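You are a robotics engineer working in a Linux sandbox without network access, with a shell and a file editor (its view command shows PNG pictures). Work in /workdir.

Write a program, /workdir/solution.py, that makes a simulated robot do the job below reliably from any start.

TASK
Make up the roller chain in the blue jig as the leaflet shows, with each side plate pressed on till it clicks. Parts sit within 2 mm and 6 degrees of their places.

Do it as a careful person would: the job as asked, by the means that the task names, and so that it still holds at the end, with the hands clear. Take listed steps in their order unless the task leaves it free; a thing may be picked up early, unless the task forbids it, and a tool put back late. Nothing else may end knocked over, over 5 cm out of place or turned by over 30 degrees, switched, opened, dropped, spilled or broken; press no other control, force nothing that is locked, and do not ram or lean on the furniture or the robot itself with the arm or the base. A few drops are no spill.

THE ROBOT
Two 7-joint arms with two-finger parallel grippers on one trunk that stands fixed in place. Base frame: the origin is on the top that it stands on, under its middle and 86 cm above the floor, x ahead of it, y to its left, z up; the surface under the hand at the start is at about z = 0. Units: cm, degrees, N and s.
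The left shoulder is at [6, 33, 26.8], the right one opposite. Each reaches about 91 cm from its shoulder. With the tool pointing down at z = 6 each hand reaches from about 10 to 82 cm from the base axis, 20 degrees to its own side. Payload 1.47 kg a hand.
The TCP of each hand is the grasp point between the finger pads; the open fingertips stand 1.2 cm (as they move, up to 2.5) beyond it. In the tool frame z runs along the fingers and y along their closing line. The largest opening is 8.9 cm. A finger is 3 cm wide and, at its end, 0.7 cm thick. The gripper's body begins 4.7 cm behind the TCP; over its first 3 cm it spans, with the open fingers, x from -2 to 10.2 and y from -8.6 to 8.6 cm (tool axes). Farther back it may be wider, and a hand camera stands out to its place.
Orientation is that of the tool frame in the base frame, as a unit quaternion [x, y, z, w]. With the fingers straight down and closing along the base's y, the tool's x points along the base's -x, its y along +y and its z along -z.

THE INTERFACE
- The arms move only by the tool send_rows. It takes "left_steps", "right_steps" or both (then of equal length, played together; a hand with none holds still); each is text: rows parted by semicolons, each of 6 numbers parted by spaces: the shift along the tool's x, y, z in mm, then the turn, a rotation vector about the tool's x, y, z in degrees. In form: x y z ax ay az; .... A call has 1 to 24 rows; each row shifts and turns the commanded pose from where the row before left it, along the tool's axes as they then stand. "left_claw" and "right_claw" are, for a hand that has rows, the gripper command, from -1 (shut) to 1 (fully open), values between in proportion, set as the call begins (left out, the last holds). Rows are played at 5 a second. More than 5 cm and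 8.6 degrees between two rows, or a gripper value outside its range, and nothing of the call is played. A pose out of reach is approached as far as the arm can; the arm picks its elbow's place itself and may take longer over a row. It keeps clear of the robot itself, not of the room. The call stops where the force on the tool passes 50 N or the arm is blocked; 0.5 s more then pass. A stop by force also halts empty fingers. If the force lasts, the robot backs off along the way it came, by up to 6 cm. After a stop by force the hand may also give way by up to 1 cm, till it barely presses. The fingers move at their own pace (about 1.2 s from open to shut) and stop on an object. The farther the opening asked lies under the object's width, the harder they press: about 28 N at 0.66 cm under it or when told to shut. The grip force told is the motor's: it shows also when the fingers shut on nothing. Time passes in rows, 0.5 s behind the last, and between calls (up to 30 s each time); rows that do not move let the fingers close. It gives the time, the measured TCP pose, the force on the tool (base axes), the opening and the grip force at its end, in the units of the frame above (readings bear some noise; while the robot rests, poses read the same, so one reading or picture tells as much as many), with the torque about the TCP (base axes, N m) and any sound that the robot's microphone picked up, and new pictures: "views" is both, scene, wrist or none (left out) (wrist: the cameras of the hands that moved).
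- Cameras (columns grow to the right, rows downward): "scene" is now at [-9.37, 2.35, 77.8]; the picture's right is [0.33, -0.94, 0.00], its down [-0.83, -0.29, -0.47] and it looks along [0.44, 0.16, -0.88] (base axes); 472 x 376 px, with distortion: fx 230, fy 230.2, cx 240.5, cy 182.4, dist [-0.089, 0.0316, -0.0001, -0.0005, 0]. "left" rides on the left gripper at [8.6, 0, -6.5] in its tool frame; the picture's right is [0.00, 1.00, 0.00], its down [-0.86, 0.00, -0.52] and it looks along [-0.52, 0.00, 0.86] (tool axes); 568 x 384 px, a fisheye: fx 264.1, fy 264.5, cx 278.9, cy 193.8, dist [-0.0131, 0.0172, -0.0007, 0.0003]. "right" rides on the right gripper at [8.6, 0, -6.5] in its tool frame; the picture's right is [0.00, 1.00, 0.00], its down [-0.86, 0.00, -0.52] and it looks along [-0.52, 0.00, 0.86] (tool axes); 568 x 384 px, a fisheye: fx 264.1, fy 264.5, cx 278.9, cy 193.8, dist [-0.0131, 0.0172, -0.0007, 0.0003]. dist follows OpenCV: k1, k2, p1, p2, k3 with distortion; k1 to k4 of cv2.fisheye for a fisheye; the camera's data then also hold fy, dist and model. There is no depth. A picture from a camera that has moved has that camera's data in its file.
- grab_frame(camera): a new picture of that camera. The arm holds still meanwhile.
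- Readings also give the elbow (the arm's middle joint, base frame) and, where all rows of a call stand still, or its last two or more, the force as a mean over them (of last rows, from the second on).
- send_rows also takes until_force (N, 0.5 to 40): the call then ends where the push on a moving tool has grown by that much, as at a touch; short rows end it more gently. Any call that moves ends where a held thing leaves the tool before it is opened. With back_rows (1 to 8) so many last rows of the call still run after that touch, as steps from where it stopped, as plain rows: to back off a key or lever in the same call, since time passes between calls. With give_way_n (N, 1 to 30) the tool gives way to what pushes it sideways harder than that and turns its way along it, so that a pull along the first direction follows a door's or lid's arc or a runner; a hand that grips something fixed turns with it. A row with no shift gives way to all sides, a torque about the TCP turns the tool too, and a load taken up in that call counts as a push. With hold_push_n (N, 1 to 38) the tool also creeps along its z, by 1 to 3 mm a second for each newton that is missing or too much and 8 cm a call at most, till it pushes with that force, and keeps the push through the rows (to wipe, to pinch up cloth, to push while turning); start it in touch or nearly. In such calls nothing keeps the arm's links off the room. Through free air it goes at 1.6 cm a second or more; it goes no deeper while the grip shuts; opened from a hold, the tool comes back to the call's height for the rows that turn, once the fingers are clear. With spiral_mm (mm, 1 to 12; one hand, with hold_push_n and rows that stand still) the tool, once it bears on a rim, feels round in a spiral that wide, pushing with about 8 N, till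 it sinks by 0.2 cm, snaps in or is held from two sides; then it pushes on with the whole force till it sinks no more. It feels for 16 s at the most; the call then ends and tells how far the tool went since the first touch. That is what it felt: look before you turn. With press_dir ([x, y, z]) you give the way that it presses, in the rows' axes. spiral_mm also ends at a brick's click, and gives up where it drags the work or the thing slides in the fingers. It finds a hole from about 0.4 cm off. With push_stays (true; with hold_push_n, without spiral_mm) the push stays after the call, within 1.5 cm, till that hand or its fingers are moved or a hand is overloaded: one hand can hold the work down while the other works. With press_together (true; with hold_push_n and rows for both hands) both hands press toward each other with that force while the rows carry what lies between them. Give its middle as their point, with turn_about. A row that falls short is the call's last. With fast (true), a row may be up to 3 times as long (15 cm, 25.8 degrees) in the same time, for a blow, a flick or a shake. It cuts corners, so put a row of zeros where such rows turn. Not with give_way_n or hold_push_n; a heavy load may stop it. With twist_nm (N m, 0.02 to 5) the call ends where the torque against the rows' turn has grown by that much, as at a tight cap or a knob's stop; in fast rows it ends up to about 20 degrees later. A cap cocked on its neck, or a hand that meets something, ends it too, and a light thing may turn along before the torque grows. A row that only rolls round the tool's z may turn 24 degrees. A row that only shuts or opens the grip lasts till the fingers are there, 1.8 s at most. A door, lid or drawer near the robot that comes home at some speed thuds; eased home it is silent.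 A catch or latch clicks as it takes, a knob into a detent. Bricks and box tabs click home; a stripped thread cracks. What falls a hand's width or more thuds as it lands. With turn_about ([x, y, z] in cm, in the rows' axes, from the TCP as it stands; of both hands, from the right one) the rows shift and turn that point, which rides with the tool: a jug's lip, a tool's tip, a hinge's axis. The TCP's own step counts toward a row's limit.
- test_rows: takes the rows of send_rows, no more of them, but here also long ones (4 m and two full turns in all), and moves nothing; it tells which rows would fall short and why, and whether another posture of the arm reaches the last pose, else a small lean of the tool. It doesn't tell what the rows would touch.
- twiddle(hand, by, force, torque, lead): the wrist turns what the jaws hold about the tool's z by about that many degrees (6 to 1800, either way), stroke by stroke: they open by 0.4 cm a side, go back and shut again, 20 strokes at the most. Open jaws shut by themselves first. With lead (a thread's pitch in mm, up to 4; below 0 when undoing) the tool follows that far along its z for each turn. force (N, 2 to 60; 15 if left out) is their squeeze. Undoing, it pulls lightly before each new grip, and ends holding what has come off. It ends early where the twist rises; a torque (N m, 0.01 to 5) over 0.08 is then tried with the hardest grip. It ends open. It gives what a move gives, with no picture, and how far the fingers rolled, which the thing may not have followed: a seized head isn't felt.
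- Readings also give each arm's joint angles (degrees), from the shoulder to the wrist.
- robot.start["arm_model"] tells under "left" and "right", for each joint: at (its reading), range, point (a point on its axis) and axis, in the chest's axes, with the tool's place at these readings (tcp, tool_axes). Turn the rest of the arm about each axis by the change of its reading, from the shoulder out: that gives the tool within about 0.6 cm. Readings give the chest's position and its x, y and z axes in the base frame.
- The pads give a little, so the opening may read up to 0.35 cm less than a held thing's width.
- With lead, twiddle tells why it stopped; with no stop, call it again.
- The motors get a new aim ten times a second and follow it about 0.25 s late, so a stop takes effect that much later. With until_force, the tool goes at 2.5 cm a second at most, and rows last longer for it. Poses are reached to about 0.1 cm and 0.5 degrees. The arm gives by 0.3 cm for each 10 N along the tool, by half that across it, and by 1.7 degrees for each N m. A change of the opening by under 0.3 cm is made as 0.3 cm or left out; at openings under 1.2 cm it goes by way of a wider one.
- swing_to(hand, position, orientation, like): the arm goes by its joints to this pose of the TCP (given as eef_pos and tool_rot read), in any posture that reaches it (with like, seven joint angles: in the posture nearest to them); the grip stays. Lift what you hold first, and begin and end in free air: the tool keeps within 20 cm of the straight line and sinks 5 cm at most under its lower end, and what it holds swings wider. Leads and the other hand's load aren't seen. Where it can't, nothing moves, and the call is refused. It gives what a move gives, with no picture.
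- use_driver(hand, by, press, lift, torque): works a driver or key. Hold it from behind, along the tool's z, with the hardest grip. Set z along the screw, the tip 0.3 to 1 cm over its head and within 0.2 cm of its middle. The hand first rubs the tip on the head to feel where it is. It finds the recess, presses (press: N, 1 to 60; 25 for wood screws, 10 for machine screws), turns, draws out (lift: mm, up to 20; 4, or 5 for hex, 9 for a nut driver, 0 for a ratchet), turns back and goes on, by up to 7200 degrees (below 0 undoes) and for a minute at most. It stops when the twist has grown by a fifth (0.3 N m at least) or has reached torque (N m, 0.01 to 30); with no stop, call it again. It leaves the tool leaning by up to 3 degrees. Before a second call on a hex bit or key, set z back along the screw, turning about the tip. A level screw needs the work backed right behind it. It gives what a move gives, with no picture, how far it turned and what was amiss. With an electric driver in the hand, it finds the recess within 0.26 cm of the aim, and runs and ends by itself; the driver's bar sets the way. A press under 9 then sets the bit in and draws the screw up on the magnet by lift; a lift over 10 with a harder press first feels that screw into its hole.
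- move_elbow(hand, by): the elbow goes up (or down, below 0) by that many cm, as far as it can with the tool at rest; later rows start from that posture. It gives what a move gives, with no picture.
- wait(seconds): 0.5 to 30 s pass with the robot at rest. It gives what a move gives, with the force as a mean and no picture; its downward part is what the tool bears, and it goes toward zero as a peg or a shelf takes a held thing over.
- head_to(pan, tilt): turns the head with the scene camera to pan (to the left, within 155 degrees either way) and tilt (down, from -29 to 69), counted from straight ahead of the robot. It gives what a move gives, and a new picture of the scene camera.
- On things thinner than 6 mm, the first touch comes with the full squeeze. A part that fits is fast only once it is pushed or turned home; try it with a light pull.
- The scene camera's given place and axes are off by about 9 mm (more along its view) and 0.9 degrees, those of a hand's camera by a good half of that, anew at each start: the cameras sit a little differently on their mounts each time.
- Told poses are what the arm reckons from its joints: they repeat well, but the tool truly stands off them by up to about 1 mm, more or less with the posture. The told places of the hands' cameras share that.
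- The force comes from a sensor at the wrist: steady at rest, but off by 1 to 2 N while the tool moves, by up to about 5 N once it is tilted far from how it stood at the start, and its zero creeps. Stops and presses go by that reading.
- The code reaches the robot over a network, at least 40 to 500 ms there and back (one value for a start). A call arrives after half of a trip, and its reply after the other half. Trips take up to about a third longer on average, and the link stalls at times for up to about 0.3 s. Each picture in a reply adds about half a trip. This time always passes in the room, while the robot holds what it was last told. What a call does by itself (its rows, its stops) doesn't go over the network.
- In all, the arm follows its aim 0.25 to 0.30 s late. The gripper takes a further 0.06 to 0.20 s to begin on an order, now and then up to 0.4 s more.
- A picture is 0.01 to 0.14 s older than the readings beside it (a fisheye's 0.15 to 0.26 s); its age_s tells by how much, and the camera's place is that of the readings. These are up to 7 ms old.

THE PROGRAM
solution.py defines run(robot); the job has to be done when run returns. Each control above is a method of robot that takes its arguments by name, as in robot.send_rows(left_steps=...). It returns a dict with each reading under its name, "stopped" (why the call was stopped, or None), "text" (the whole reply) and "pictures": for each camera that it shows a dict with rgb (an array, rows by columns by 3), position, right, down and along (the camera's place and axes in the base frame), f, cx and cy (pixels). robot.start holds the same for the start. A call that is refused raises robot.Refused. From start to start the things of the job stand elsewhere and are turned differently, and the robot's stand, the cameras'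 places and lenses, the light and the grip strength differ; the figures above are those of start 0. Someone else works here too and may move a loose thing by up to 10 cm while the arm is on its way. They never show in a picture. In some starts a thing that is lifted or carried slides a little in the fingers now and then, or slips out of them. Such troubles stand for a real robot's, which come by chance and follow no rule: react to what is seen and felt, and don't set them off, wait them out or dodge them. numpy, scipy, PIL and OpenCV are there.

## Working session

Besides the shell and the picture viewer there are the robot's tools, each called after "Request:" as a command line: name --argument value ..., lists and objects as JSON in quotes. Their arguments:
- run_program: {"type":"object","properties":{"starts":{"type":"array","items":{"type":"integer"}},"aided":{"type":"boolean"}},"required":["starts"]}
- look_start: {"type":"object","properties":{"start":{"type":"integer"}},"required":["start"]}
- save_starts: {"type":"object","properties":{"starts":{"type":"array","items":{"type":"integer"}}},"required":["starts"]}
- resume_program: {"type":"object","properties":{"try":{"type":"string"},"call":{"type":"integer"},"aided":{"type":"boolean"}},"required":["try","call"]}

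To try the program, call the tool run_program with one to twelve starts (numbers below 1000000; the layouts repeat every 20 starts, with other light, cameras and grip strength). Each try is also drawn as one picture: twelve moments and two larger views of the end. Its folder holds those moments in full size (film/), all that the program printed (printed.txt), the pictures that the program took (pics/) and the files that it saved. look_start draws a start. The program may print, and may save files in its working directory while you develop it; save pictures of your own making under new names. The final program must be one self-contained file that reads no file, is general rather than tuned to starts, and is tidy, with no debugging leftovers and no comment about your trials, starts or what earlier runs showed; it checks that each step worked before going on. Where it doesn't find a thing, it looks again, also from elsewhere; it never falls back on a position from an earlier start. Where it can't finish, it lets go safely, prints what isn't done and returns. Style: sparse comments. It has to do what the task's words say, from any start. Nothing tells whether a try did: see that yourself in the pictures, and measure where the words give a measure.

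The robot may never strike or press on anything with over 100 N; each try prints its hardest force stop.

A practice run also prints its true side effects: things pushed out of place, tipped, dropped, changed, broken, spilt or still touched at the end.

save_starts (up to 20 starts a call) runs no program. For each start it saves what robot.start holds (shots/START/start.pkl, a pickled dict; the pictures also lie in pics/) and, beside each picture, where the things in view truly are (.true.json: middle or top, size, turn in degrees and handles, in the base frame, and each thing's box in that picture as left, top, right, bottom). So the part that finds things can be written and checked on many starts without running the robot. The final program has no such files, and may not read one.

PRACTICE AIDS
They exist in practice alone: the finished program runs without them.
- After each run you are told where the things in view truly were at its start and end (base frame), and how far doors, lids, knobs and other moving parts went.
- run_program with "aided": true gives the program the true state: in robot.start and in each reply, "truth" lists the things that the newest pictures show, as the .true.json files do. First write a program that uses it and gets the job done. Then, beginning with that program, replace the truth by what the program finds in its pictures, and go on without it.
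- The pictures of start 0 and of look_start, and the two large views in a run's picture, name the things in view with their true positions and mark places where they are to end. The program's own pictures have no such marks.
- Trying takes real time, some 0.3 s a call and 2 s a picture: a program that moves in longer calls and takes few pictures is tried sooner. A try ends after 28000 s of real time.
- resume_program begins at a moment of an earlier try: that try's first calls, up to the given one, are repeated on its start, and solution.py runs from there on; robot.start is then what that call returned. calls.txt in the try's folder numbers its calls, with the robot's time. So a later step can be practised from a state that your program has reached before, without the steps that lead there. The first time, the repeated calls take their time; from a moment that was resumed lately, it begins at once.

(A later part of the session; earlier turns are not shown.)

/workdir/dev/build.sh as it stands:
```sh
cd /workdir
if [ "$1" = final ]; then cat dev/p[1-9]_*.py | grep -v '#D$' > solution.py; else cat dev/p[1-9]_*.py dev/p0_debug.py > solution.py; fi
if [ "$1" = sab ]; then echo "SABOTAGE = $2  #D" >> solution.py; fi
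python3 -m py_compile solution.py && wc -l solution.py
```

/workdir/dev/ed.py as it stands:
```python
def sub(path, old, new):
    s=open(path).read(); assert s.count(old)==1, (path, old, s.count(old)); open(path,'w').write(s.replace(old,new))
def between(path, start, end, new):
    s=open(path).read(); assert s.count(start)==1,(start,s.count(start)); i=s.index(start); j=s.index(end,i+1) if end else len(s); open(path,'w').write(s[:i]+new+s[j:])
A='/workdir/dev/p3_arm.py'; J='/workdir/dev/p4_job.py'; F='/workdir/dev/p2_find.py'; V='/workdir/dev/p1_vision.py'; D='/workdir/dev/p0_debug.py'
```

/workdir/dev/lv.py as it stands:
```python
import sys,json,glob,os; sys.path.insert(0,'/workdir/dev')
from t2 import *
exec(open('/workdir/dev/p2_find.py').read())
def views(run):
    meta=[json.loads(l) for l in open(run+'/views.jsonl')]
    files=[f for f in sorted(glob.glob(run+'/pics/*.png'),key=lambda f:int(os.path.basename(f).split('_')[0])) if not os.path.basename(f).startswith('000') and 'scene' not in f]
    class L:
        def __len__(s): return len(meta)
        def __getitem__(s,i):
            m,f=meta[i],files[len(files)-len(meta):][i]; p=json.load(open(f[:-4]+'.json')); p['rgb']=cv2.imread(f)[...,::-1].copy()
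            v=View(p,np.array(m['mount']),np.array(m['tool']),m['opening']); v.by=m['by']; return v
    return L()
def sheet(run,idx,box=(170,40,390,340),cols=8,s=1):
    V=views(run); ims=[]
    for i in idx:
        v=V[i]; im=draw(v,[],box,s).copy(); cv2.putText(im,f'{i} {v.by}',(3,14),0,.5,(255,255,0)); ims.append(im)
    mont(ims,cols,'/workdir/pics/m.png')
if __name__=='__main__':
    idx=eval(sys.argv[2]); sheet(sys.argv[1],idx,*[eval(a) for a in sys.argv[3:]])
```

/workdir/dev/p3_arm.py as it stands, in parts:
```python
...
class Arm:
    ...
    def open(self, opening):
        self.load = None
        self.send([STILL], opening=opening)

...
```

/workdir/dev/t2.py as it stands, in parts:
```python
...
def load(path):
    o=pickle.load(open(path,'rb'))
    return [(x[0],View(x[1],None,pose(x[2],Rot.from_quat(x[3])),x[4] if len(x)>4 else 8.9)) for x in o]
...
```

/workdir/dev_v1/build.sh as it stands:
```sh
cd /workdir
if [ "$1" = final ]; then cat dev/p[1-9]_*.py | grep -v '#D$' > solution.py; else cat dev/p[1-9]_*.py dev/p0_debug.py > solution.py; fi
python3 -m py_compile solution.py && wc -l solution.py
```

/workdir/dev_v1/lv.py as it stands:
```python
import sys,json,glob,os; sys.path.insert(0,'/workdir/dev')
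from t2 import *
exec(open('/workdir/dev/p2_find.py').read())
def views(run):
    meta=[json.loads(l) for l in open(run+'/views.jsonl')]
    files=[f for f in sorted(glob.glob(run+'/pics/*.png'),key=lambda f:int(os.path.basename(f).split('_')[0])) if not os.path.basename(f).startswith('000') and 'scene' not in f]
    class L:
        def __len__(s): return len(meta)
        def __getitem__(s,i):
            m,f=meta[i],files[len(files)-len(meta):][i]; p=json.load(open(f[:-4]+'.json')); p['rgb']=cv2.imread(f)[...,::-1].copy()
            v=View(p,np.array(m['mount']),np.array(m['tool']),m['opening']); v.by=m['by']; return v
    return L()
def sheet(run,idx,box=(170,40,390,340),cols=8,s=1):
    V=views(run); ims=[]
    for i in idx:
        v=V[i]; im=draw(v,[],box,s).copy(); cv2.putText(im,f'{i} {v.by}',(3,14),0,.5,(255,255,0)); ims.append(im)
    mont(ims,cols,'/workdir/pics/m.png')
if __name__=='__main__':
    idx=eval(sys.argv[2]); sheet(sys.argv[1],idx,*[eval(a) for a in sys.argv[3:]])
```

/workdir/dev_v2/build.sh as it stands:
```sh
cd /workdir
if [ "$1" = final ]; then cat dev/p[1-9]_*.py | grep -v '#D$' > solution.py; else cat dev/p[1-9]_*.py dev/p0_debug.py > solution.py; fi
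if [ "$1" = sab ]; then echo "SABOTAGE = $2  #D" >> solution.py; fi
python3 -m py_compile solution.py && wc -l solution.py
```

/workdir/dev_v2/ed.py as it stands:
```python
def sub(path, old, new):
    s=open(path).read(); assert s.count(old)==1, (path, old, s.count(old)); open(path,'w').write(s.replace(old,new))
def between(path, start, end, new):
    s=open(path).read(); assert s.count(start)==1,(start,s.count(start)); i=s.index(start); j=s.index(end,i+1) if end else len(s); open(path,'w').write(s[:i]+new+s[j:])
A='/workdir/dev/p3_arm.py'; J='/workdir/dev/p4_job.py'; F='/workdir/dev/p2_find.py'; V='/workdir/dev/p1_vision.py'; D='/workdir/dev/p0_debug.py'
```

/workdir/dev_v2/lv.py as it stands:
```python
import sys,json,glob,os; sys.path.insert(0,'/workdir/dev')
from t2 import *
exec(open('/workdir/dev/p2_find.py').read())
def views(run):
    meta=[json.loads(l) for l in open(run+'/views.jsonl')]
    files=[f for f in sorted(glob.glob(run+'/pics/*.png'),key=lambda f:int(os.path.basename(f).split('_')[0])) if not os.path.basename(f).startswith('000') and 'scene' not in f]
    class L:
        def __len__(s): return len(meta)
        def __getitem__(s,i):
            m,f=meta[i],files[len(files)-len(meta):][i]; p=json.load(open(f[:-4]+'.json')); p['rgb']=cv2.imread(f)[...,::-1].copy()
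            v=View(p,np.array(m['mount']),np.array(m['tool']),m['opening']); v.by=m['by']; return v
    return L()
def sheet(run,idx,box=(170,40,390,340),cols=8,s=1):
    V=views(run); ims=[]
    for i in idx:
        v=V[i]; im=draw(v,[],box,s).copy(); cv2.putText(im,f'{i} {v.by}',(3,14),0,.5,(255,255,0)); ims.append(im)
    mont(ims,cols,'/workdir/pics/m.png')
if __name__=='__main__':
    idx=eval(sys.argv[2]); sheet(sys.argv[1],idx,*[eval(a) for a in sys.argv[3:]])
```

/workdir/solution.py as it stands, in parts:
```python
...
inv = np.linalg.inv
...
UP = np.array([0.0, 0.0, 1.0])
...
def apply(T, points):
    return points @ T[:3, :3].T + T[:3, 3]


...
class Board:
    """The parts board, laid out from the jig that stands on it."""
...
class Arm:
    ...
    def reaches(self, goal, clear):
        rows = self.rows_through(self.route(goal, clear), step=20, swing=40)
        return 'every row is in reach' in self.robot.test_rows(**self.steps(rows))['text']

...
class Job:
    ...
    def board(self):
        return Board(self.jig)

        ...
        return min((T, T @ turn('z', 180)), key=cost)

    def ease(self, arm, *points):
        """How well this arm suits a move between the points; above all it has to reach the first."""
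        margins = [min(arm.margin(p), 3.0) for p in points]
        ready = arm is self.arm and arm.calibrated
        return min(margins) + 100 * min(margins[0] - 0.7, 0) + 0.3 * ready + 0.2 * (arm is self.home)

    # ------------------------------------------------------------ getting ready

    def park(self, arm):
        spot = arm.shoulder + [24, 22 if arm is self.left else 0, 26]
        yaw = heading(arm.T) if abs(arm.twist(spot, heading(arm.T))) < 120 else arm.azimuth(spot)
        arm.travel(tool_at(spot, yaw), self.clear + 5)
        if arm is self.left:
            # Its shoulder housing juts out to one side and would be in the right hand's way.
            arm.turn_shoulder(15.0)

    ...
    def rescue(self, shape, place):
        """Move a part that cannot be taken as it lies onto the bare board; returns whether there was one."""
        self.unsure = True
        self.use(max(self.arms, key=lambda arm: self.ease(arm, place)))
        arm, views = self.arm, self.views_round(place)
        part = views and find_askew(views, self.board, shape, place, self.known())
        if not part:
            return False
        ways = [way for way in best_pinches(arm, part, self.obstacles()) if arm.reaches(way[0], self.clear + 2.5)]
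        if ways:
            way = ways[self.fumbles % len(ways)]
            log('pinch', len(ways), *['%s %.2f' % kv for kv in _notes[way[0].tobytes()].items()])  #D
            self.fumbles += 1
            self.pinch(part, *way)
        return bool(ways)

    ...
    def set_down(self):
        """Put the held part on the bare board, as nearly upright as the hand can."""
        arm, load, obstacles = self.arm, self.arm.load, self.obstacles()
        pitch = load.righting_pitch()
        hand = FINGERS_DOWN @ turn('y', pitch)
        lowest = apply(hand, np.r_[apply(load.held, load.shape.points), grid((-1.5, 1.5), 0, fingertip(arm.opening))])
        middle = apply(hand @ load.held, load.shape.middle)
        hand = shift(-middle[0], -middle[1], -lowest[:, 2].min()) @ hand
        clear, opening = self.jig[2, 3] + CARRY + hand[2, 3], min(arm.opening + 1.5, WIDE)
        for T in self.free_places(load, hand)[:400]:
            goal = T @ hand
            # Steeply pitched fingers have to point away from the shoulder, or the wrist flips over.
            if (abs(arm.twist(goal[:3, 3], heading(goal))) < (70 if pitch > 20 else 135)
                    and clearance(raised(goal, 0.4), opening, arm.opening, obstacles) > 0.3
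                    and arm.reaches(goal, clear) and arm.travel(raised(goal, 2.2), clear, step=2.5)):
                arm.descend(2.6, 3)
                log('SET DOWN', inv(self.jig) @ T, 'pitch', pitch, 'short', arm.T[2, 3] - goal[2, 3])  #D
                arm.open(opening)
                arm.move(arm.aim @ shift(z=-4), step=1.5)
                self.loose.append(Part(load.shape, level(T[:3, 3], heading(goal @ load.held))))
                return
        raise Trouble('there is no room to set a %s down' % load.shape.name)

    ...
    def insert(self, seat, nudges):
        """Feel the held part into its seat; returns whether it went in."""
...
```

View /workdir/start0/pics/000_scene.png

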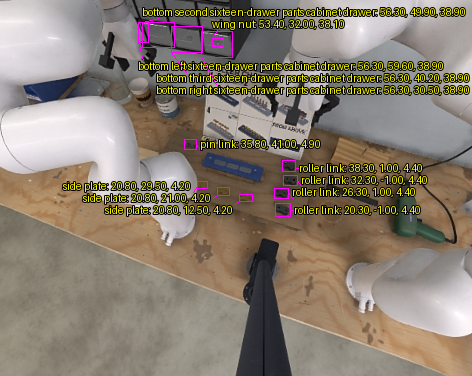

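```bash
cd /workdir && python3 - <<'E'
import sys; sys.path.insert(0,'dev')
from ed import *
sub(J,'''    # ------------------------------------------------------------ getting ready
''','''    def can_go(self, tool, clear):
        """Whether the arm reaches the pose without leaning its wrist out towards the wall behind the board."""
        wrist = apply(inv(self.jig) @ tool, -32 * UP)
        return wrist[1] > Board.LOW[1] + 2 and self.arm.reaches(tool, clear)

    # ------------------------------------------------------------ getting ready
''')
sub(J,"if arm.reaches(way[0], self.clear + 2.5)]","if self.can_go(way[0], self.clear + 2.5)]")
sub(J,"and arm.reaches(goal, clear) and arm.travel","and self.can_go(goal, clear) and arm.travel")
E
sh dev/build.sh sab "(1,4,7,8)"; echo "FLIP = (7,)  #D" >> solution.py; tail -3 solution.py; cat dev/f.sh; ls runs | tail -5
```

```text
1530 solution.py
KINDS = dict(p=['jig', 'edge', 'topple', 'other'], r=['jig', 'jig', 'edge', 'topple', 'other'], s=['stand', 'stand', 'jig', 'edge'])  #D
SABOTAGE = (1,4,7,8)  #D
FLIP = (7,)  #D
# f.sh RUN [exclude] : condensed log
grep -v -E "^(held|pin |jig|touch|INSERT|SPIRAL|SURVEY|votes|CALIB|SHOULDER${2:+|$2})|went since|heard: snap" /workdir/runs/$1/log.txt | sed -E 's/(\| )?stops so far: [0-9]+(, the hardest at [0-9]+ N)?//; s/; the commanded pose is now the measured one//; s/(\| )?hardest press of base, trunk or arm so far: [0-9]+ N//' | grep -v -E "NOTE t=[0-9.]+ [a-z_]+ \[[^]]*\] *$" | awk '/^  view/{v=$2; next}{print "v" v, $0}' | sed -E 's/ -?0\.[0-9]+ -?0\.[0-9]+ -?(89|90)\.[0-9]+\] tilt/] tilt/; s/ T \[.*//; s/(scores \[[0-9.]+).*/\1/; s/(strays (\[[^]]*\] ?){1,2}).*/\1/' | cut -c1-150 | head -70
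017_start8
018_start33
018_start35
018_start43
018_start46
```

Request:
run_program --starts '[35,33,48,51]'

```text
start 35: the program ran to its end; ended at 1403 s after 1012 calls; force stops 0; side effects: none; picture: runs/019_start35/film.png
truly, at the start (base frame, cm): pin link middle [35.8, 46.0, 4.9], turned -86.0 degrees; pin link middle [28.8, 47.2, 4.9], turned -96.0 degrees; pin link middle [21.8, 46.0, 4.9], turned -87.0 degrees; roller link middle [38.3, 6.0, 4.4], turned -93.0 degrees; roller link middle [32.3, 4.0, 4.4], turned -85.0 degrees; roller link middle [26.3, 6.0, 4.4], turned -88.0 degrees; roller link middle [20.3, 4.0, 4.4], turned -95.0 degrees; side plate middle [20.8, 34.5, 4.2], turned -90.0 degrees; side plate middle [20.8, 26.0, 4.2], turned -90.0 degrees; side plate middle [20.8, 17.5, 4.2], turned -90.0 degrees; plywood sample middle [25.0, 66.0, 0.6], turned 90.0 degrees; bright steel slide plate middle [24.0, 86.0, 0.4], turned 90.0 degrees; bottom left sixteen-drawer parts cabinet drawer middle [56.3, 64.6, 38.9], slid to 0.0 (shut 0.0, open 12.5); wing nut middle [53.4, 37.1, 38.1], turned 102.0 degrees; chain jig middle [31.3, 26.0, 4.8], turned -90.0 degrees; bottom right sixteen-drawer parts cabinet drawer middle [56.3, 35.5, 38.9], slid to 0.0 (shut 0.0, open 12.5)
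truly, at the end (base frame, cm): pin link middle [31.3, 20.8, 6.1], turned -90.0 degrees; pin link middle [31.3, 25.9, 6.1], turned -92.0 degrees; pin link middle [31.4, 31.0, 6.1], turned -92.0 degrees; roller link middle [31.4, 28.5, 5.9], turned -89.0 degrees; roller link middle [31.3, 23.4, 5.9], turned -90.0 degrees; roller link middle [31.3, 18.3, 5.9], turned -89.0 degrees; roller link middle [31.4, 33.6, 5.9], turned -89.0 degrees; side plate middle [31.4, 31.0, 7.2], turned -92.0 degrees; side plate middle [31.3, 25.9, 7.2], turned -92.0 degrees; side plate middle [31.3, 20.9, 7.2], turned 90.0 degrees; chain jig middle [31.3, 26.0, 4.8], turned -90.0 degrees; chain parts board middle [29.3, 26.0, 2.0], turned -90.0 degrees; chain leaflet middle [53.0, 23.0, 13.0], turned -90.0 degrees; nut middle [53.4, 46.8, 37.6], turned 102.0 degrees; plywood sample middle [25.0, 66.0, 0.6], turned 90.0 degrees; bottom second sixteen-drawer parts cabinet drawer middle [56.3, 54.9, 38.9], slid to 0.0 (shut 0.0, open 12.5)
truly, parts that move: bottom left sixteen-drawer parts cabinet drawer slides from 0 (shut) to 125 (open) mm: 0 at the start, 0 to 0 on the way, 0 at the end; bottom right sixteen-drawer parts cabinet drawer slides from 0 (shut) to 125 (open) mm: 0 at the start, 0 to 0 on the way, 0 at the end; drill trigger slides from 0 (shut) to 8 (open) mm: -0 at the start, -0 to -0 on the way, -0 at the end; drill chuck turns from 0 (shut) to 360 (open) degrees: 0 at the start, 0 to 0 on the way, 0 at the end; nail slides from 0 (shut) to 36 (open) mm: 0 at the start, 0 to 0 on the way, 0 at the end; bottom third sixteen-drawer parts cabinet drawer slides from 0 (shut) to 125 (open) mm: 0 at the start, 0 to 0 on the way, 0 at the end; bottom second sixteen-drawer parts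 cabinet drawer slides from 0 (shut) to 125 (open) mm: 0 at the start, 0 to 0 on the way, 0 at the end

start 33: the program ran to its end; ended at 1332 s after 982 calls; force stops 0; side effects: none; picture: runs/019_start33/film.png
truly, at the start (base frame, cm): pin link middle [35.8, 41.0, 4.9], turned -86.0 degrees; pin link middle [28.8, 42.2, 4.9], turned -96.0 degrees; pin link middle [21.8, 41.0, 4.9], turned -87.0 degrees; roller link middle [38.3, 1.0, 4.4], turned -93.0 degrees; roller link middle [32.3, -1.0, 4.4], turned -85.0 degrees; roller link middle [26.3, 1.0, 4.4], turned -88.0 degrees; roller link middle [20.3, -1.0, 4.4], turned -95.0 degrees; side plate middle [20.8, 29.5, 4.2], turned -90.0 degrees; side plate middle [20.8, 21.0, 4.2], turned -90.0 degrees; side plate middle [20.8, 12.5, 4.2], turned -90.0 degrees; wing nut middle [53.4, 32.0, 38.1], turned 102.0 degrees; bottom third sixteen-drawer parts cabinet drawer middle [56.3, 40.2, 38.9], slid to 0.0 (shut 0.0, open 12.5); bottom right sixteen-drawer parts cabinet drawer middle [56.3, 30.5, 38.9], slid to 0.0 (shut 0.0, open 12.5); chain leaflet middle [53.0, 18.0, 13.0], turned -90.0 degrees; bottom left sixteen-drawer parts cabinet drawer middle [56.3, 59.6, 38.9], slid to 0.0 (shut 0.0, open 12.5); chain jig middle [31.3, 21.0, 4.8], turned -90.0 degrees
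truly, at the end (base frame, cm): pin link middle [31.4, 15.9, 6.1], turned -90.0 degrees; pin link middle [31.3, 21.0, 6.1], turned -90.0 degrees; pin link middle [31.3, 26.0, 6.1], turned -91.0 degrees; roller link middle [31.3, 23.5, 5.9], turned -89.0 degrees; roller link middle [31.3, 18.5, 5.9], turned -89.0 degrees; roller link middle [31.4, 13.4, 5.9], turned -90.0 degrees; roller link middle [31.3, 28.6, 5.9], turned -90.0 degrees; side plate middle [31.3, 26.0, 7.2], turned -91.0 degrees; side plate middle [31.3, 21.0, 7.2], turned -90.0 degrees; side plate middle [31.4, 15.9, 7.2], turned -90.0 degrees; chain jig middle [31.4, 21.0, 4.8], turned -90.0 degrees; chain parts board middle [29.3, 21.0, 2.0], turned -90.0 degrees; chain leaflet middle [53.0, 18.0, 13.0], turned -90.0 degrees; plywood sample middle [25.0, 61.0, 0.6], turned 90.0 degrees; paint can lid middle [53.0, 60.0, 9.8], turned -90.0 degrees; wing nut middle [53.4, 32.0, 38.1], turned 102.0 degrees
truly, parts that move: bottom third sixteen-drawer parts cabinet drawer slides from 0 (shut) to 125 (open) mm: 0 at the start, 0 to 0 on the way, 0 at the end; bottom right sixteen-drawer parts cabinet drawer slides from 0 (shut) to 125 (open) mm: 0 at the start, 0 to 0 on the way, 0 at the end; bottom left sixteen-drawer parts cabinet drawer slides from 0 (shut) to 125 (open) mm: 0 at the start, 0 to 0 on the way, 0 at the end; nail slides from 0 (shut) to 36 (open) mm: 0 at the start, 0 to 0 on the way, 0 at the end; drill chuck turns from 0 (shut) to 360 (open) degrees: 0 at the start, 0 to 0 on the way, 0 at the end; bottom second sixteen-drawer parts cabinet drawer slides from 0 (shut) to 125 (open) mm: 0 at the start, 0 to 0 on the way, 0 at the end

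start 48: the program ran to its end; ended at 1274 s after 992 calls; force stops 0; side effects: none; picture: runs/019_start48/film.png
truly, at the start (base frame, cm): pin link middle [35.8, 46.0, 4.9], turned -86.0 degrees; pin link middle [28.8, 47.2, 4.9], turned -96.0 degrees; pin link middle [21.8, 46.0, 4.9], turned -87.0 degrees; roller link middle [38.3, 6.0, 4.4], turned -93.0 degrees; roller link middle [32.3, 4.0, 4.4], turned -85.0 degrees; roller link middle [26.3, 6.0, 4.4], turned -88.0 degrees; roller link middle [20.3, 4.0, 4.4], turned -95.0 degrees; side plate middle [20.8, 34.5, 4.2], turned -90.0 degrees; side plate middle [20.8, 26.0, 4.2], turned -90.0 degrees; side plate middle [20.8, 17.5, 4.2], turned -90.0 degrees; bottom second sixteen-drawer parts cabinet drawer middle [56.3, 54.9, 38.9], slid to 0.0 (shut 0.0, open 12.5); bottom third sixteen-drawer parts cabinet drawer middle [56.3, 45.2, 38.9], slid to 0.0 (shut 0.0, open 12.5); bottom right sixteen-drawer parts cabinet drawer middle [56.3, 35.5, 38.9], slid to 0.0 (shut 0.0, open 12.5); paint can lid middle [53.0, 65.0, 9.8], turned -90.0 degrees; chain leaflet middle [53.0, 23.0, 13.0], turned -90.0 degrees; nail middle [51.0, -20.0, 8.1], slid to 0.0 (shut 0.0, open 3.6)
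truly, at the end (base frame, cm): pin link middle [31.4, 20.8, 6.1], turned -90.0 degrees; pin link middle [31.4, 25.9, 6.1], turned -89.0 degrees; pin link middle [31.4, 31.0, 6.1], turned -90.0 degrees; roller link middle [31.4, 23.4, 5.9], turned -91.0 degrees; roller link middle [31.4, 28.5, 5.9], turned -90.0 degrees; roller link middle [31.4, 18.4, 5.9], turned -90.0 degrees; roller link middle [31.4, 33.6, 5.9], turned -90.0 degrees; side plate middle [31.4, 31.0, 7.2], turned -90.0 degrees; side plate middle [31.4, 25.9, 7.2], turned -89.0 degrees; side plate middle [31.4, 20.8, 7.2], turned -90.0 degrees; chain jig middle [31.4, 26.0, 4.8], turned -90.0 degrees; chain parts board middle [29.3, 26.0, 2.0], turned -90.0 degrees; chain leaflet middle [53.0, 23.0, 13.0], turned -90.0 degrees; plywood sample middle [25.0, 66.0, 0.6], turned 90.0 degrees; bottom second sixteen-drawer parts cabinet drawer middle [56.3, 54.9, 38.9], slid to 0.0 (shut 0.0, open 12.5); paint can lid middle [53.0, 65.0, 9.8], turned -90.0 degrees
truly, parts that move: bottom second sixteen-drawer parts cabinet drawer slides from 0 (shut) to 125 (open) mm: 0 at the start, 0 to 0 on the way, 0 at the end; bottom third sixteen-drawer parts cabinet drawer slides from 0 (shut) to 125 (open) mm: 0 at the start, 0 to 0 on the way, 0 at the end; bottom right sixteen-drawer parts cabinet drawer slides from 0 (shut) to 125 (open) mm: 0 at the start, 0 to 0 on the way, 0 at the end; nail slides from 0 (shut) to 36 (open) mm: 0 at the start, 0 to 0 on the way, 0 at the end; drill chuck turns from 0 (shut) to 360 (open) degrees: 0 at the start, 0 to 0 on the way, 0 at the end; bottom left sixteen-drawer parts cabinet drawer slides from 0 (shut) to 125 (open) mm: 0 at the start, 0 to 0 on the way, 0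 at the end
Not done: side plate at +0.0 cm did not click

start 51: the program ran to its end; ended at 543 s after 801 calls; force stops 0; side effects: none; picture: runs/019_start51/film.png
truly, at the start (base frame, cm): pin link middle [40.8, 41.0, 4.9], turned -86.0 degrees; pin link middle [33.8, 42.2, 4.9], turned -96.0 degrees; pin link middle [26.8, 41.0, 4.9], turned -87.0 degrees; roller link middle [43.3, 1.0, 4.4], turned -93.0 degrees; roller link middle [37.3, -1.0, 4.4], turned -85.0 degrees; roller link middle [31.3, 1.0, 4.4], turned -88.0 degrees; roller link middle [25.3, -1.0, 4.4], turned -95.0 degrees; side plate middle [25.8, 29.5, 4.2], turned -90.0 degrees; side plate middle [25.8, 21.0, 4.2], turned -90.0 degrees; side plate middle [25.8, 12.5, 4.2], turned -90.0 degrees; wing nut middle [58.4, 32.0, 38.1], turned 102.0 degrees; bottom third sixteen-drawer parts cabinet drawer middle [61.3, 40.2, 38.9], slid to 0.0 (shut 0.0, open 12.5); bottom right sixteen-drawer parts cabinet drawer middle [61.3, 30.5, 38.9], slid to 0.0 (shut 0.0, open 12.5); bottom second sixteen-drawer parts cabinet drawer middle [61.3, 49.9, 38.9], slid to 0.0 (shut 0.0, open 12.5); chain jig middle [36.3, 21.0, 4.8], turned -90.0 degrees; chain leaflet middle [58.0, 18.0, 13.0], turned -90.0 degrees
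truly, at the end (base frame, cm): pin link middle [40.8, 41.0, 4.9], turned -86.0 degrees; pin link middle [33.8, 42.2, 4.9], turned -96.0 degrees; pin link middle [26.8, 41.0, 4.9], turned -87.0 degrees; roller link middle [43.3, 1.0, 4.4], turned -93.0 degrees; roller link middle [37.3, -1.0, 4.4], turned -85.0 degrees; roller link middle [31.3, 1.0, 4.4], turned -88.0 degrees; roller link middle [25.3, -1.0, 4.4], turned -95.0 degrees; side plate middle [25.8, 29.5, 4.2], turned -90.0 degrees; side plate middle [25.8, 21.0, 4.2], turned -90.0 degrees; side plate middle [25.8, 12.5, 4.2], turned -90.0 degrees; chain jig middle [36.3, 21.0, 4.8], turned -90.0 degrees; chain parts board middle [34.3, 21.0, 2.0], turned -90.0 degrees; chain leaflet middle [58.0, 18.0, 13.0], turned -90.0 degrees; corded drill middle [39.1, -50.1, 3.1], turned 180.0 degrees; burred steel strip middle [41.0, -25.0, 0.3], turned 86.0 degrees; drill trigger middle [37.0, -48.4, 2.3], slid to -0.0 (shut 0.0, open 0.8)
truly, parts that move: bottom third sixteen-drawer parts cabinet drawer slides from 0 (shut) to 125 (open) mm: 0 at the start, 0 to 0 on the way, 0 at the end; bottom right sixteen-drawer parts cabinet drawer slides from 0 (shut) to 125 (open) mm: 0 at the start, 0 to 0 on the way, 0 at the end; bottom second sixteen-drawer parts cabinet drawer slides from 0 (shut) to 125 (open) mm: 0 at the start, 0 to 0 on the way, 0 at the end; drill trigger slides from 0 (shut) to 8 (open) mm: -0 at the start, -0 to -0 on the way, -0 at the end
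Stopped: no pin link could be brought to its place
Not done: pin link at -5.1 cm along the jig is not in place
Not done: pin link at +0.0 cm along the jig is not in place
Not done: pin link at +5.1 cm along the jig is not in place
Not done: roller link at -7.6 cm along the jig is not in place
Not done: roller link at -2.5 cm along the jig is not in place
Not done: roller link at +2.5 cm along the jig is not in place
Not done: roller link at +7.6 cm along the jig is not in place
Not done: side plate at -5.1 cm along the jig is not in place
Not done: side plate at +0.0 cm along the jig is not in place
Not done: side plate at +5.1 cm along the jig is not in place
```

```bash
cd /workdir && head -60 runs/019_start51/log.txt | cut -c1-220; echo ------; grep -n -E "PRESS|touch|TAKE|heard|SABOTAGE|HANDED|INSERT s|placed s" runs/019_start48/log.txt | cut -c1-200
```

```text
  NOTE t=10.3 move [34.19 31.40 31.53] left hand out of reach, approached as far as the arm can: row 13 (row 13: the arm would meet the robot's body; short by 0.6 cm and 8.0 degrees)
  NOTE t=11.2 move [34.17 31.42 31.56] left hand out of reach, approached as far as the arm can: row 1 (row 1: the arm would meet the robot's body; short by 0.6 cm and 8.0 degrees)
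  view 0 t=12.4 calibrate left w 8.88 q 143 -107 -19 122 -52 156 -175
  NOTE t=13.6 move [34.17 31.42 31.55] left hand out of reach, approached as far as the arm can: row 1 (row 1: the arm would meet the robot's body; short by 0.9 cm and 7.0 degrees)
  view 1 t=14.8 calibrate left w 8.88 q 143 -107 -19 122 -52 156 -175
  NOTE t=16.0 move [34.17 31.42 31.55] left hand out of reach, approached as far as the arm can: row 1 (row 1: the arm would meet the robot's body; short by 1.0 cm and 7.0 degrees)
  view 2 t=17.1 calibrate left w 8.88 q 143 -107 -19 122 -52 156 -175
  NOTE t=18.3 move [34.17 31.42 31.55] left hand out of reach, approached as far as the arm can: row 1 (row 1: the arm would meet the robot's body; short by 0.9 cm and 7.0 degrees)
  view 3 t=19.5 calibrate left w 8.88 q 143 -107 -19 122 -52 156 -175
  NOTE t=20.7 move [34.17 31.42 31.55] left hand out of reach, approached as far as the arm can: row 1 (row 1: the arm would meet the robot's body; short by 0.9 cm and 7.0 degrees)
  view 4 t=21.9 calibrate left w 8.88 q 143 -107 -19 122 -52 156 -175
  NOTE t=23.1 move [34.17 31.42 31.55] left hand out of reach, approached as far as the arm can: row 1 (row 1: the arm would meet the robot's body; short by 0.9 cm and 7.0 degrees)
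  view 5 t=24.3 calibrate left w 8.88 q 143 -107 -19 122 -52 156 -175
  NOTE t=25.6 move [34.17 31.42 31.55] left hand out of reach, approached as far as the arm can: row 1 (row 1: the arm would meet the robot's body; short by 1.2 cm and 7.0 degrees)
  view 6 t=26.8 calibrate left w 8.88 q 143 -107 -19 122 -52 156 -175
  NOTE t=28.1 move [34.17 31.42 31.55] left hand out of reach, approached as far as the arm can: row 1 (row 1: the arm would meet the robot's body; short by 1.7 cm and 7.0 degrees)
  view 7 t=29.3 calibrate left w 8.88 q 143 -107 -19 122 -52 156 -175
  NOTE t=30.8 move [34.68 28.70 26.55] left hand out of reach, approached as far as the arm can: row 2 (row 2: joint 2, 7 at its end (1 is at the shoulder); short by 1.3 cm and 0.0 degrees)
  view 8 t=32.0 calibrate left w 8.88 q 145 -115 -23 130 -60 156 -175
CALIBRATED [36.47 21.55 5.22 0.00 0.00 90.37] [0.01 -0.17 0.03 -0.38 0.28 -0.53] [0.97 0.97 0.97 0.98 0.97 0.97 0.98 0.98 0.96]
  NOTE t=33.5 move [34.68 28.70 26.70] left hand out of reach, approached as far as the arm can: row 1 (row 1: joint 2, 7 at its end (1 is at the shoulder); short by 0.7 cm and 8.0 degrees)
  view 9 t=34.7 survey left w 8.88 q 145 -115 -23 130 -59 156 -175
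  NOTE t=35.8 move [34.58 28.66 26.68] left hand out of reach, approached as far as the arm can: row 1 (row 1: joint 2, 7 at its end (1 is at the shoulder); short by 0.5 cm and 8.0 degrees)
  view 10 t=36.9 survey left w 8.88 q 145 -115 -23 130 -59 156 -175
  NOTE t=38.0 move [34.58 28.66 26.68] left hand out of reach, approached as far as the arm can: row 1 (row 1: joint 2, 7 at its end (1 is at the shoulder); short by 1.2 cm and 8.0 degrees)
  view 11 t=39.2 survey left w 8.88 q 145 -115 -23 130 -59 156 -175
SURVEY s(8.3 10.8 90 0.99) s(-0.5 10.8 90 0.99)
ADOPT? -5.08
  NOTE t=57.7 move [34.64 28.32 26.50] left hand out of reach, approached as far as the arm can: row 1 (row 1: joint 2, 7 at its end (1 is at the shoulder); short by 2.9 cm and 0.0 degrees)
  view 12 t=58.8 confirm left w 6.01 q 145 -115 -23 130 -60 155 -175
placed p [0.01 0.01 -0.01 0.00 0.00 -0.90] 0.40 share 0.32
ADOPT? 0.00
  NOTE t=60.0 move [34.61 28.15 26.38] left hand out of reach, approached as far as the arm can: row 1 (row 1: joint 2, 7 at its end (1 is at the shoulder); short by 3.0 cm and 1.0 degrees)
  view 13 t=61.1 confirm left w 6.01 q 145 -115 -23 130 -60 155 -175
placed p [0.01 -0.01 -0.01 0.00 0.00 0.27] 0.29 share 0.85
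ADOPT? 5.08
  NOTE t=62.2 move [34.67 28.02 26.24] left hand out of reach, approached as far as the arm can: row 1 (row 1: joint 2, 7 at its end (1 is at the shoulder); short by 3.3 cm and 1.0 degrees)
  view 14 t=63.4 confirm left w 6.01 q 146 -115 -24 130 -60 155 -175
placed p [0.05 -0.02 -0.00 0.00 0.00 0.05] 0.33 share 0.89
strays [18.04 -0.65 -0.50] [-5.00 -0.00 1.00] [5.00 0.00 1.00]
  NOTE t=69.2 move [34.51 28.06 26.34] left hand out of reach, approached as far as the arm can: row 1 (row 1: joint 2, 7 at its end (1 is at the shoulder); short by 0.8 cm and 7.0 degrees)
  view 15 t=70.3 survey left w 8.88 q 145 -115 -24 130 -60 155 -175
  NOTE t=71.4 move [34.43 28.03 26.43] left hand out of reach, approached as far as the arm can: row 1 (row 1: joint 2, 7 at its end (1 is at the shoulder); short by 0.4 cm and 7.0 degrees)
  view 16 t=72.6 survey left w 8.88 q 147 -115 -23 130 -59 156 -175
  NOTE t=73.7 move [34.43 28.02 26.42] left hand out of reach, approached as far as the arm can: row 1 (row 1: joint 2, 7 at its end (1 is at the shoulder); short by 1.0 cm and 7.0 degrees)
  view 17 t=74.8 survey left w 8.88 q 147 -115 -23 130 -59 156 -175
SURVEY s(8.3 10.8 90 0.99) s(-0.5 10.8 90 0.98)
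ADOPT? -5.08
  NOTE t=91.3 move [34.42 27.72 26.26] left hand out of reach, approached as far as the arm can: row 1 (row 1: joint 2, 7 at its end (1 is at the shoulder); short by 2.8 cm and 1.0 degrees)
  view 18 t=92.5 confirm left w 6.01 q 147 -115 -24 130 -59 156 -175
placed p [-0.02 0.01 0.01 0.00 0.00 -0.55] 0.40 share 0.44
ADOPT? 0.00
  NOTE t=93.6 move [34.40 27.55 26.14] left hand out of reach, approached as far as the arm can: row 1 (row 1: joint 2, 7 at its end (1 is at the shoulder); short by 2.9 cm and 1.0 degrees)
  view 19 t=94.8 confirm left w 6.01 q 147 -115 -24 130 -60 156 -175
placed p [0.02 -0.06 -0.01 0.00 0.00 0.39] 0.32 share 0.85
ADOPT? 5.08
  NOTE t=95.9 move [34.43 27.53 25.96] left hand out of reach, approached as far as the arm can: row 1 (row 1: joint 2, 7 at its end (1 is at the shoulder); short by 3.2 cm and 1.0 degrees)
  view 20 t=97.0 confirm left w 6.01 q 146 -115 -25 131 -60 155 -175
placed p [0.05 0.01 -0.00 0.00 0.00 0.24] 0.37 share 0.89
strays [17.77 -0.64 -0.50] [-5.00 -0.00 1.00] [5.00 0.00 1.00]
------
25:  NOTE t=97.0 insert [31.26 20.82 7.73] the left tool went since the first touch: [-0.2, -0.06, -0.31] | stopped in row 2 (left hand): it sank and bears again, or is held from two sides; the comman
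33:SABOTAGE pin link jig [-0.36 1.81] 7.27
70:  NOTE t=267.0 insert [31.21 25.89 7.72] the left tool went since the first touch: [-0.21, -0.1, -0.33] | stopped in row 2 (left hand): it sank and bears again, or is held from two sides; the comma
84:  NOTE t=308.0 insert [31.23 31.01 7.68] the left tool went since the first touch: [-0.19, -0.02, -0.32] | stopped in row 2 (left hand): it sank and bears again, or is held from two sides; the comm
105:SABOTAGE roller link jig [-2.96 -0.13] 14.83
180:SABOTAGE flip
182:HANDED 4.51 [0.06 -0.08 0.02 -0.40 -0.17 0.14] [-1.40 -1.00 0.20] [60.50 -27.60 -35.20 162.60 104.10 60.40 -102.20] [18.10 -24.60 -5.70 165.30 98.10 80.50 -6.80]
208:INSERT s 0 0 [0.03 0.00 0.01] [-0.60 0.50 0.80]
210:placed s [0.03 0.02 -0.01 0.00 -0.00 1.70] 0.78 share 0.72
211:touch [-0.01 -0.00 0.04]
212:PRESS [0.00 -0.00 0.01] [-2.10 3.20 41.60] False [-0.86 -0.43 2.03]
213:touch [0.02 -0.02 0.05]
214:PRESS [0.04 -0.02 0.02] [-4.00 0.30 41.20] False [-0.84 -0.51 2.03]
215:touch [0.06 0.01 0.03]
216:PRESS [0.07 0.01 0.01] [-2.20 3.60 41.00] False [-0.82 -0.49 2.03]
217:TAKE OFF 1.99 [0.02 0.07 0.47] -0.20 0.20
219:HANDED 4.51 [-0.06 0.05 0.10 0.12 -0.07 0.18] [0.40 0.10 0.80] [69.50 -30.70 -43.60 162.30 102.60 55.90 -103.50] [20.50 -25.70 -8.10 166.00 97.90 79.20 -6.50]
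244:INSERT s 0 0 [0.01 -0.04 -0.14] [-0.30 0.70 1.00]
246:placed s [-0.02 0.05 0.08 0.00 0.00 -0.99] 0.82 share 0.76
247:touch [0.03 -0.05 0.20]
248:  NOTE t=926.0 press [31.33 20.82 9.74] heard: snap
249:PRESS [0.02 -0.02 0.02] [-2.60 1.50 30.40] True [-0.55 -0.25 1.55]
265:SABOTAGE side plate jig [-1.84 1.98] -3.22
305:INSERT s 0 0 [0.03 -0.04 0.02] [-1.20 0.20 0.80]
307:placed s [0.06 0.04 -0.02 0.00 -0.00 1.21] 0.81 share 0.73
308:touch [0.00 -0.02 0.04]
309:PRESS [0.00 -0.01 0.02] [-2.30 0.50 40.30] False [-0.95 -0.31 2.03]
310:touch [0.04 -0.03 0.03]
311:PRESS [0.03 -0.03 0.00] [-4.10 0.90 40.10] False [-0.86 -0.31 1.91]
312:touch [0.04 -0.02 0.03]
313:PRESS [0.11 -0.01 0.02] [-2.60 2.30 41.10] False [-0.83 -0.31 2.03]
314:NOT TAKEN OFF 0.55 [0.10 -0.08 0.43]
316:NOT TAKEN OFF 0.00 [0.13 -0.06 0.45]
327:INSERT s 0 0 [0.10 0.00 -0.20] [0.10 -0.40 1.40]
329:placed s [-0.02 -0.04 -0.01 0.00 0.00 -0.18] 0.78 share 0.74
330:touch [0.04 0.04 0.18]
331:  NOTE t=1269.1 press [31.44 30.94 9.76] heard: snap
332:PRESS [0.04 -0.02 0.04] [-1.00 -2.60 25.10] True [-0.20 0.57 2.27]
```

```bash
cd /workdir && cat dev/ms.py; ls runs/019_start51/pics | head -30
```

```text
import sys; sys.path.insert(0,'/workdir/dev')
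from lv import *
box=eval(sys.argv[1]); s=int(sys.argv[2]); cols=int(sys.argv[3]); ims=[]
for a in sys.argv[4:]:
    r,idx=a.split(':'); V=views(glob.glob('/workdir/runs/'+r)[0])
    for i in eval(idx+','):
        v=V[i]; im=draw(v,[],box,s).copy(); cv2.putText(im,f'{r[-7:]} {i} {v.by}',(3,14),0,.5,(255,255,0)); ims.append(im)
mont(ims,cols,'/workdir/pics/m.png')
000_left.json
000_left.png
000_right.json
000_right.png
000_scene.json
000_scene.png
008_left.json
008_left.png
011_left.json
011_left.png
015_left.json
015_left.png
018_left.json
018_left.png
021_left.json
021_left.png
025_left.json
025_left.png
028_left.json
028_left.png
032_left.json
032_left.png
035_left.json
035_left.png
039_left.json
039_left.png
042_left.json
042_left.png
045_left.json
045_left.png
```

Request:
save_starts --starts '[51,21,22,24,25,26,27,28,29,30,31,32,34,36,37,38,39,40,71,91]'

```text
shots/51: start.pkl, pics/000_scene.true.json, pics/000_right.true.json, pics/000_left.true.json
shots/21: start.pkl, pics/000_scene.true.json, pics/000_right.true.json, pics/000_left.true.json
shots/22: start.pkl, pics/000_scene.true.json, pics/000_right.true.json, pics/000_left.true.json
shots/24: start.pkl, pics/000_scene.true.json, pics/000_right.true.json, pics/000_left.true.json
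shots/25: start.pkl, pics/000_scene.true.json, pics/000_right.true.json, pics/000_left.true.json
shots/26: start.pkl, pics/000_scene.true.json, pics/000_right.true.json, pics/000_left.true.json
shots/27: start.pkl, pics/000_scene.true.json, pics/000_right.true.json, pics/000_left.true.json
shots/28: start.pkl, pics/000_scene.true.json, pics/000_right.true.json, pics/000_left.true.json
shots/29: start.pkl, pics/000_scene.true.json, pics/000_right.true.json, pics/000_left.true.json
shots/30: start.pkl, pics/000_scene.true.json, pics/000_right.true.json, pics/000_left.true.json
shots/31: start.pkl, pics/000_scene.true.json, pics/000_right.true.json, pics/000_left.true.json
shots/32: start.pkl, pics/000_scene.true.json, pics/000_right.true.json, pics/000_left.true.json
shots/34: start.pkl, pics/000_scene.true.json, pics/000_right.true.json, pics/000_left.true.json
shots/36: start.pkl, pics/000_scene.true.json, pics/000_right.true.json, pics/000_left.true.json
shots/37: start.pkl, pics/000_scene.true.json, pics/000_right.true.json, pics/000_left.true.json
shots/38: start.pkl, pics/000_scene.true.json, pics/000_right.true.json, pics/000_left.true.json
shots/39: start.pkl, pics/000_scene.true.json, pics/000_right.true.json, pics/000_left.true.json
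shots/40: start.pkl, pics/000_scene.true.json, pics/000_right.true.json, pics/000_left.true.json
shots/71: start.pkl, pics/000_scene.true.json, pics/000_right.true.json, pics/000_left.true.json
shots/91: start.pkl, pics/000_scene.true.json, pics/000_right.true.json, pics/000_left.true.json
```

```bash
cd /workdir && head -12 runs/019_start51/calls.txt | cut -c1-260
```

```text
1 5.5 s send_rows
2 7.1 s move_elbow
3 10.3 s send_rows
4 11.2 s send_rows
5 12.4 s wait
6 12.5 s grab_frame
7 13.6 s send_rows
8 14.8 s wait
9 14.9 s grab_frame
10 16.0 s send_rows
11 17.1 s wait
12 17.3 s grab_frame
```

```bash
cd /workdir && python3 - <<'E'
import pickle,glob,os
for s in sorted(int(os.path.basename(d)) for d in glob.glob('shots/*')):
    r=pickle.load(open(f'shots/{s}/start.pkl','rb'))
    f=lambda v:' '.join('%4d'%x for x in v)
    print('%3d'%s,'L',f(r['left_eef_pos']),'|',f(r['left_joint angles']),'| el',f(r['left_elbow']),' R',f(r['right_eef_pos']),'|',f(r['right_joint angles']), r['left_tool_rot'][1], r['right_tool_rot'][1])
r=pickle.load(open('shots/51/start.pkl','rb'))
print(r['arm_model']['left'])
E
ls dev
```

```text
  0 L   37   51   35 |  -35  -21    3  116    1   84  147 | el    1   29   56  R   31    3   36 |   50   -5    4   99    0   85 -125 1.0 1.0
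  1 L   42   47   27 |  -27  -15    5  126    1   69  156 | el    3   31   56  R   46    1   27 |   30   10   10   96   -2   73 -138 1.0 1.0
  2 L   35   51   34 |  -55  -27   17  122    8   84  139 | el    2   24   55  R   38    5   32 |   45    5    4   95    0   80 -130 1.0 1.0
  3 L   35   43   32 |  -50  -36   22  130   13   83  146 | el   -1   21   53  R   38    4   35 |   44    4    4   90    0   85 -130 1.0 1.0
  4 L   40   52   36 |  -60  -17   26  110    7   85  144 | el    5   28   56  R   38    5   33 |   45    5    4   93    0   81 -130 1.0 1.0
  5 L   39   50   32 |  -61  -22   27  120   10   80  142 | el    4   25   55  R   38    7   30 |   46    7    5   94    0   77 -128 1.0 1.0
  6 L   31   43   37 |  -49  -41   16  125   10   94  144 | el   -3   20   52  R   38    6   32 |   42    6    8   93    0   80 -129 1.0 1.0
  7 L   34   37   33 |  -47  -41   25  130   16   88  151 | el   -3   19   51  R   46    1   30 |   30   10   12   91   -2   78 -137 1.0 1.0
  8 L   38   51   31 |  -34  -20    4  123    1   77  149 | el    1   29   56  R   46    1   31 |   32   10    8   90   -1   79 -138 1.0 1.0
  9 L   33   45   35 |  -53  -37   19  127   11   88  142 | el   -1   20   53  R   46    1   31 |   32   10    9   89   -1   80 -138 1.0 1.0
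 10 L   38   51   32 |  -46  -21   13  121    5   79  145 | el    2   27   55  R   38    4   30 |   43    3    4   99    0   77 -131 1.0 1.0
 11 L   42   44   29 |  -38  -20   17  125    6   74  156 | el    2   28   56  R   45    8   29 |   42   19    4   81   -1   79 -132 1.0 1.0
 12 L   34   43   36 |  -49  -35   19  123   11   90  146 | el    0   21   53  R   38    5   31 |   46    5    3   95    0   79 -129 1.0 1.0
 13 L   41   48   27 |  -29  -17    4  126    1   70  154 | el    3   30   56  R   39    0   38 |   39    0    6   91    0   88 -134 1.0 1.0
 14 L   38   46   37 |  -41  -25   14  116    6   87  151 | el    0   26   55  R   38    5   36 |   46    6    4   86    0   86 -129 1.0 1.0
 15 L   18   70   30 |  -77  -15    5  120    1   74  107 | el    5   30   56  R   38    4   33 |   44    3    4   95    0   80 -131 1.0 1.0
 16 L   34   54   37 |  -56  -23   15  114    6   88  137 | el    3   26   55  R   38    5   29 |   45    4    3  101    0   74 -130 1.0 1.0
 17 L   38   51   28 |  -63  -23   28  128   11   73  139 | el    4   25   55  R   31    4   37 |   51   -3    4   96    0   86 -124 1.0 1.0
 18 L   40   45   32 |  -57  -25   30  121   12   81  148 | el    3   24   55  R   46    3   27 |   33   12    9   94   -2   73 -136 1.0 1.0
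 19 L   31   43   38 |  -38  -39    9  125    6   93  149 | el   -4   23   52  R   38    4   28 |   44    4    4  103    0   72 -130 1.0 1.0
 21 L   39   50   27 |  -44  -19   15  128    5   70  148 | el    3   28   56  R   38    3   28 |   43    2    5  104    0   72 -131 1.0 1.0
 22 L   39   45   37 |  -63  -27   32  113   14   90  145 | el    4   23   54  R   46    1   35 |   32   11    9   83   -1   86 -138 1.0 1.0
 24 L   36   44   31 |  -35  -30   11  131    5   79  153 | el   -1   26   54  R   39    3   29 |   43    2    4  103    0   74 -132 1.0 1.0
 25 L   35   53   33 |  -47  -24    9  122    4   81  140 | el    1   26   55  R   31    5   38 |   51   -2    4   94    0   87 -123 1.0 1.0
 26 L   41   48   30 |  -29  -17    5  121    1   76  155 | el    2   30   56  R   46    1   34 |   31   11   11   83   -2   85 -137 1.0 1.0
 27 L   37   49   36 |  -48  -24   16  117    6   86  146 | el    2   26   55  R   46    0   27 |   29    8   10   99   -1   72 -139 1.0 1.0
 28 L   39   50   30 |  -31  -19    4  123    1   75  151 | el    2   30   56  R   46    1   32 |   32   10   10   88   -1   81 -137 1.0 1.0
 29 L   36   46   31 |  -46  -29   18  129    9   79  147 | el    0   24   54  R   45    8   28 |   41   18    5   83   -1   77 -132 1.0 1.0
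 30 L   34   40   32 |  -47  -39   23  131   14   85  149 | el   -2   20   52  R   46    2   29 |   33   11    9   91   -2   76 -137 1.0 1.0
 31 L   43   50   27 |  -79  -19   48  121   15   71  142 | el    8   25   55  R   39    2   37 |   42    1    4   90    0   87 -133 1.0 1.0
 32 L   32   48   38 |  -44  -31    9  120    5   91  143 | el   -1   24   54  R   38    6   35 |   45    6    4   89    0   84 -129 1.0 1.0
 34 L   36   48   31 |  -49  -27   18  126    8   80  144 | el    1   24   55  R   46    3   27 |   35   12    7   94   -1   73 -136 1.0 1.0
 36 L   42   46   32 |  -42  -18   18  119    5   78  153 | el    3   28   56  R   46    1   31 |   31   10   10   90   -2   79 -138 1.0 1.0
 37 L   32   42   37 |  -50  -40   19  125   12   93  145 | el   -2   20   52  R   46    3   34 |   36   13    6   80   -1   86 -136 1.0 1.0
 38 L   41   48   28 |  -57  -19   29  124   10   73  147 | el    5   26   55  R   38    6   30 |   46    6    3   97    0   76 -129 1.0 1.0
 39 L   35   40   37 |  -46  -35   20  120   11   92  151 | el   -1   22   53  R   38    7   37 |   47    8    4   82    0   88 -128 1.0 1.0
 40 L   38   52   34 |  -46  -18   12  115    4   83  144 | el    3   28   56  R   38    6   31 |   44    6    6   95    0   78 -129 1.0 1.0
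 51 L   33   36   37 |   60  -55  -34  124  -29  104 -148 | el   -2   53   46  R   38    4   31 |   44    4    4   97    0   77 -130 1.0 1.0
 71 L   31   43   38 |  -50  -40   16  124   11   95  143 | el   -2   20   52  R   31    5   37 |   51   -2    4   95    0   86 -123 1.0 1.0
 91 L   35   53   37 |  -48  -23   10  115    4   87  141 | el    2   27   55  R   39    0   37 |   38    0    7   92    0   87 -134 1.0 1.0
{'at': [60.95, -55.93, -34.64, 124.3, -29.1, 104.35, -148.13], 'range': [[-175.0, 175.0], [-116.0, 118.0], [-175.0, 175.0], [-3.0, 181.0], [-175.0, 175.0], [-95.0, 178.0], [-175.0, 175.0]], 'point': [[6.0, 33.0, 0.0], [6.0, 33.0, 0.0], [-5.79, 54.22, 16.42], [-2.0, 53.55, 20.0], [26.73, 40.06, 35.03], [26.73, 40.06, 35.03], [33.17, 36.05, 25.33]], 'axis': [[0.0, 0.0, -1.0], [0.8742, 0.4856, 0.0], [0.4022, -0.7241, -0.5603], [0.5646, 0.6779, -0.4708], [-0.8221, 0.5129, -0.2473], [0.5292, 0.8485, 0.0004], [0.0003, -0.0007, 1.0]], 'slides': [False, False, False, False, False, False, False], 'tcp': [33.17, 36.06, 10.35], 'tool_axes': [[-1.0, 0.0015, 0.0003], [0.0015, 1.0, 0.0007], [-0.0003, 0.0007, -1.0]]}
ba0.py
base.py
build.sh
cal0.pkl
ed.py
f.sh
ik.py
lv.py
mont.py
ms.py
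ortho.py
p0_debug.py
p1_vision.py
p2_find.py
p3_arm.py
p4_job.py
sum.py
t1.py
t10.py
t11.py
t2.py
t3.py
t4.py
t5.py
t6.py
t7.py
t8.py
t9.py
vis0.py
```

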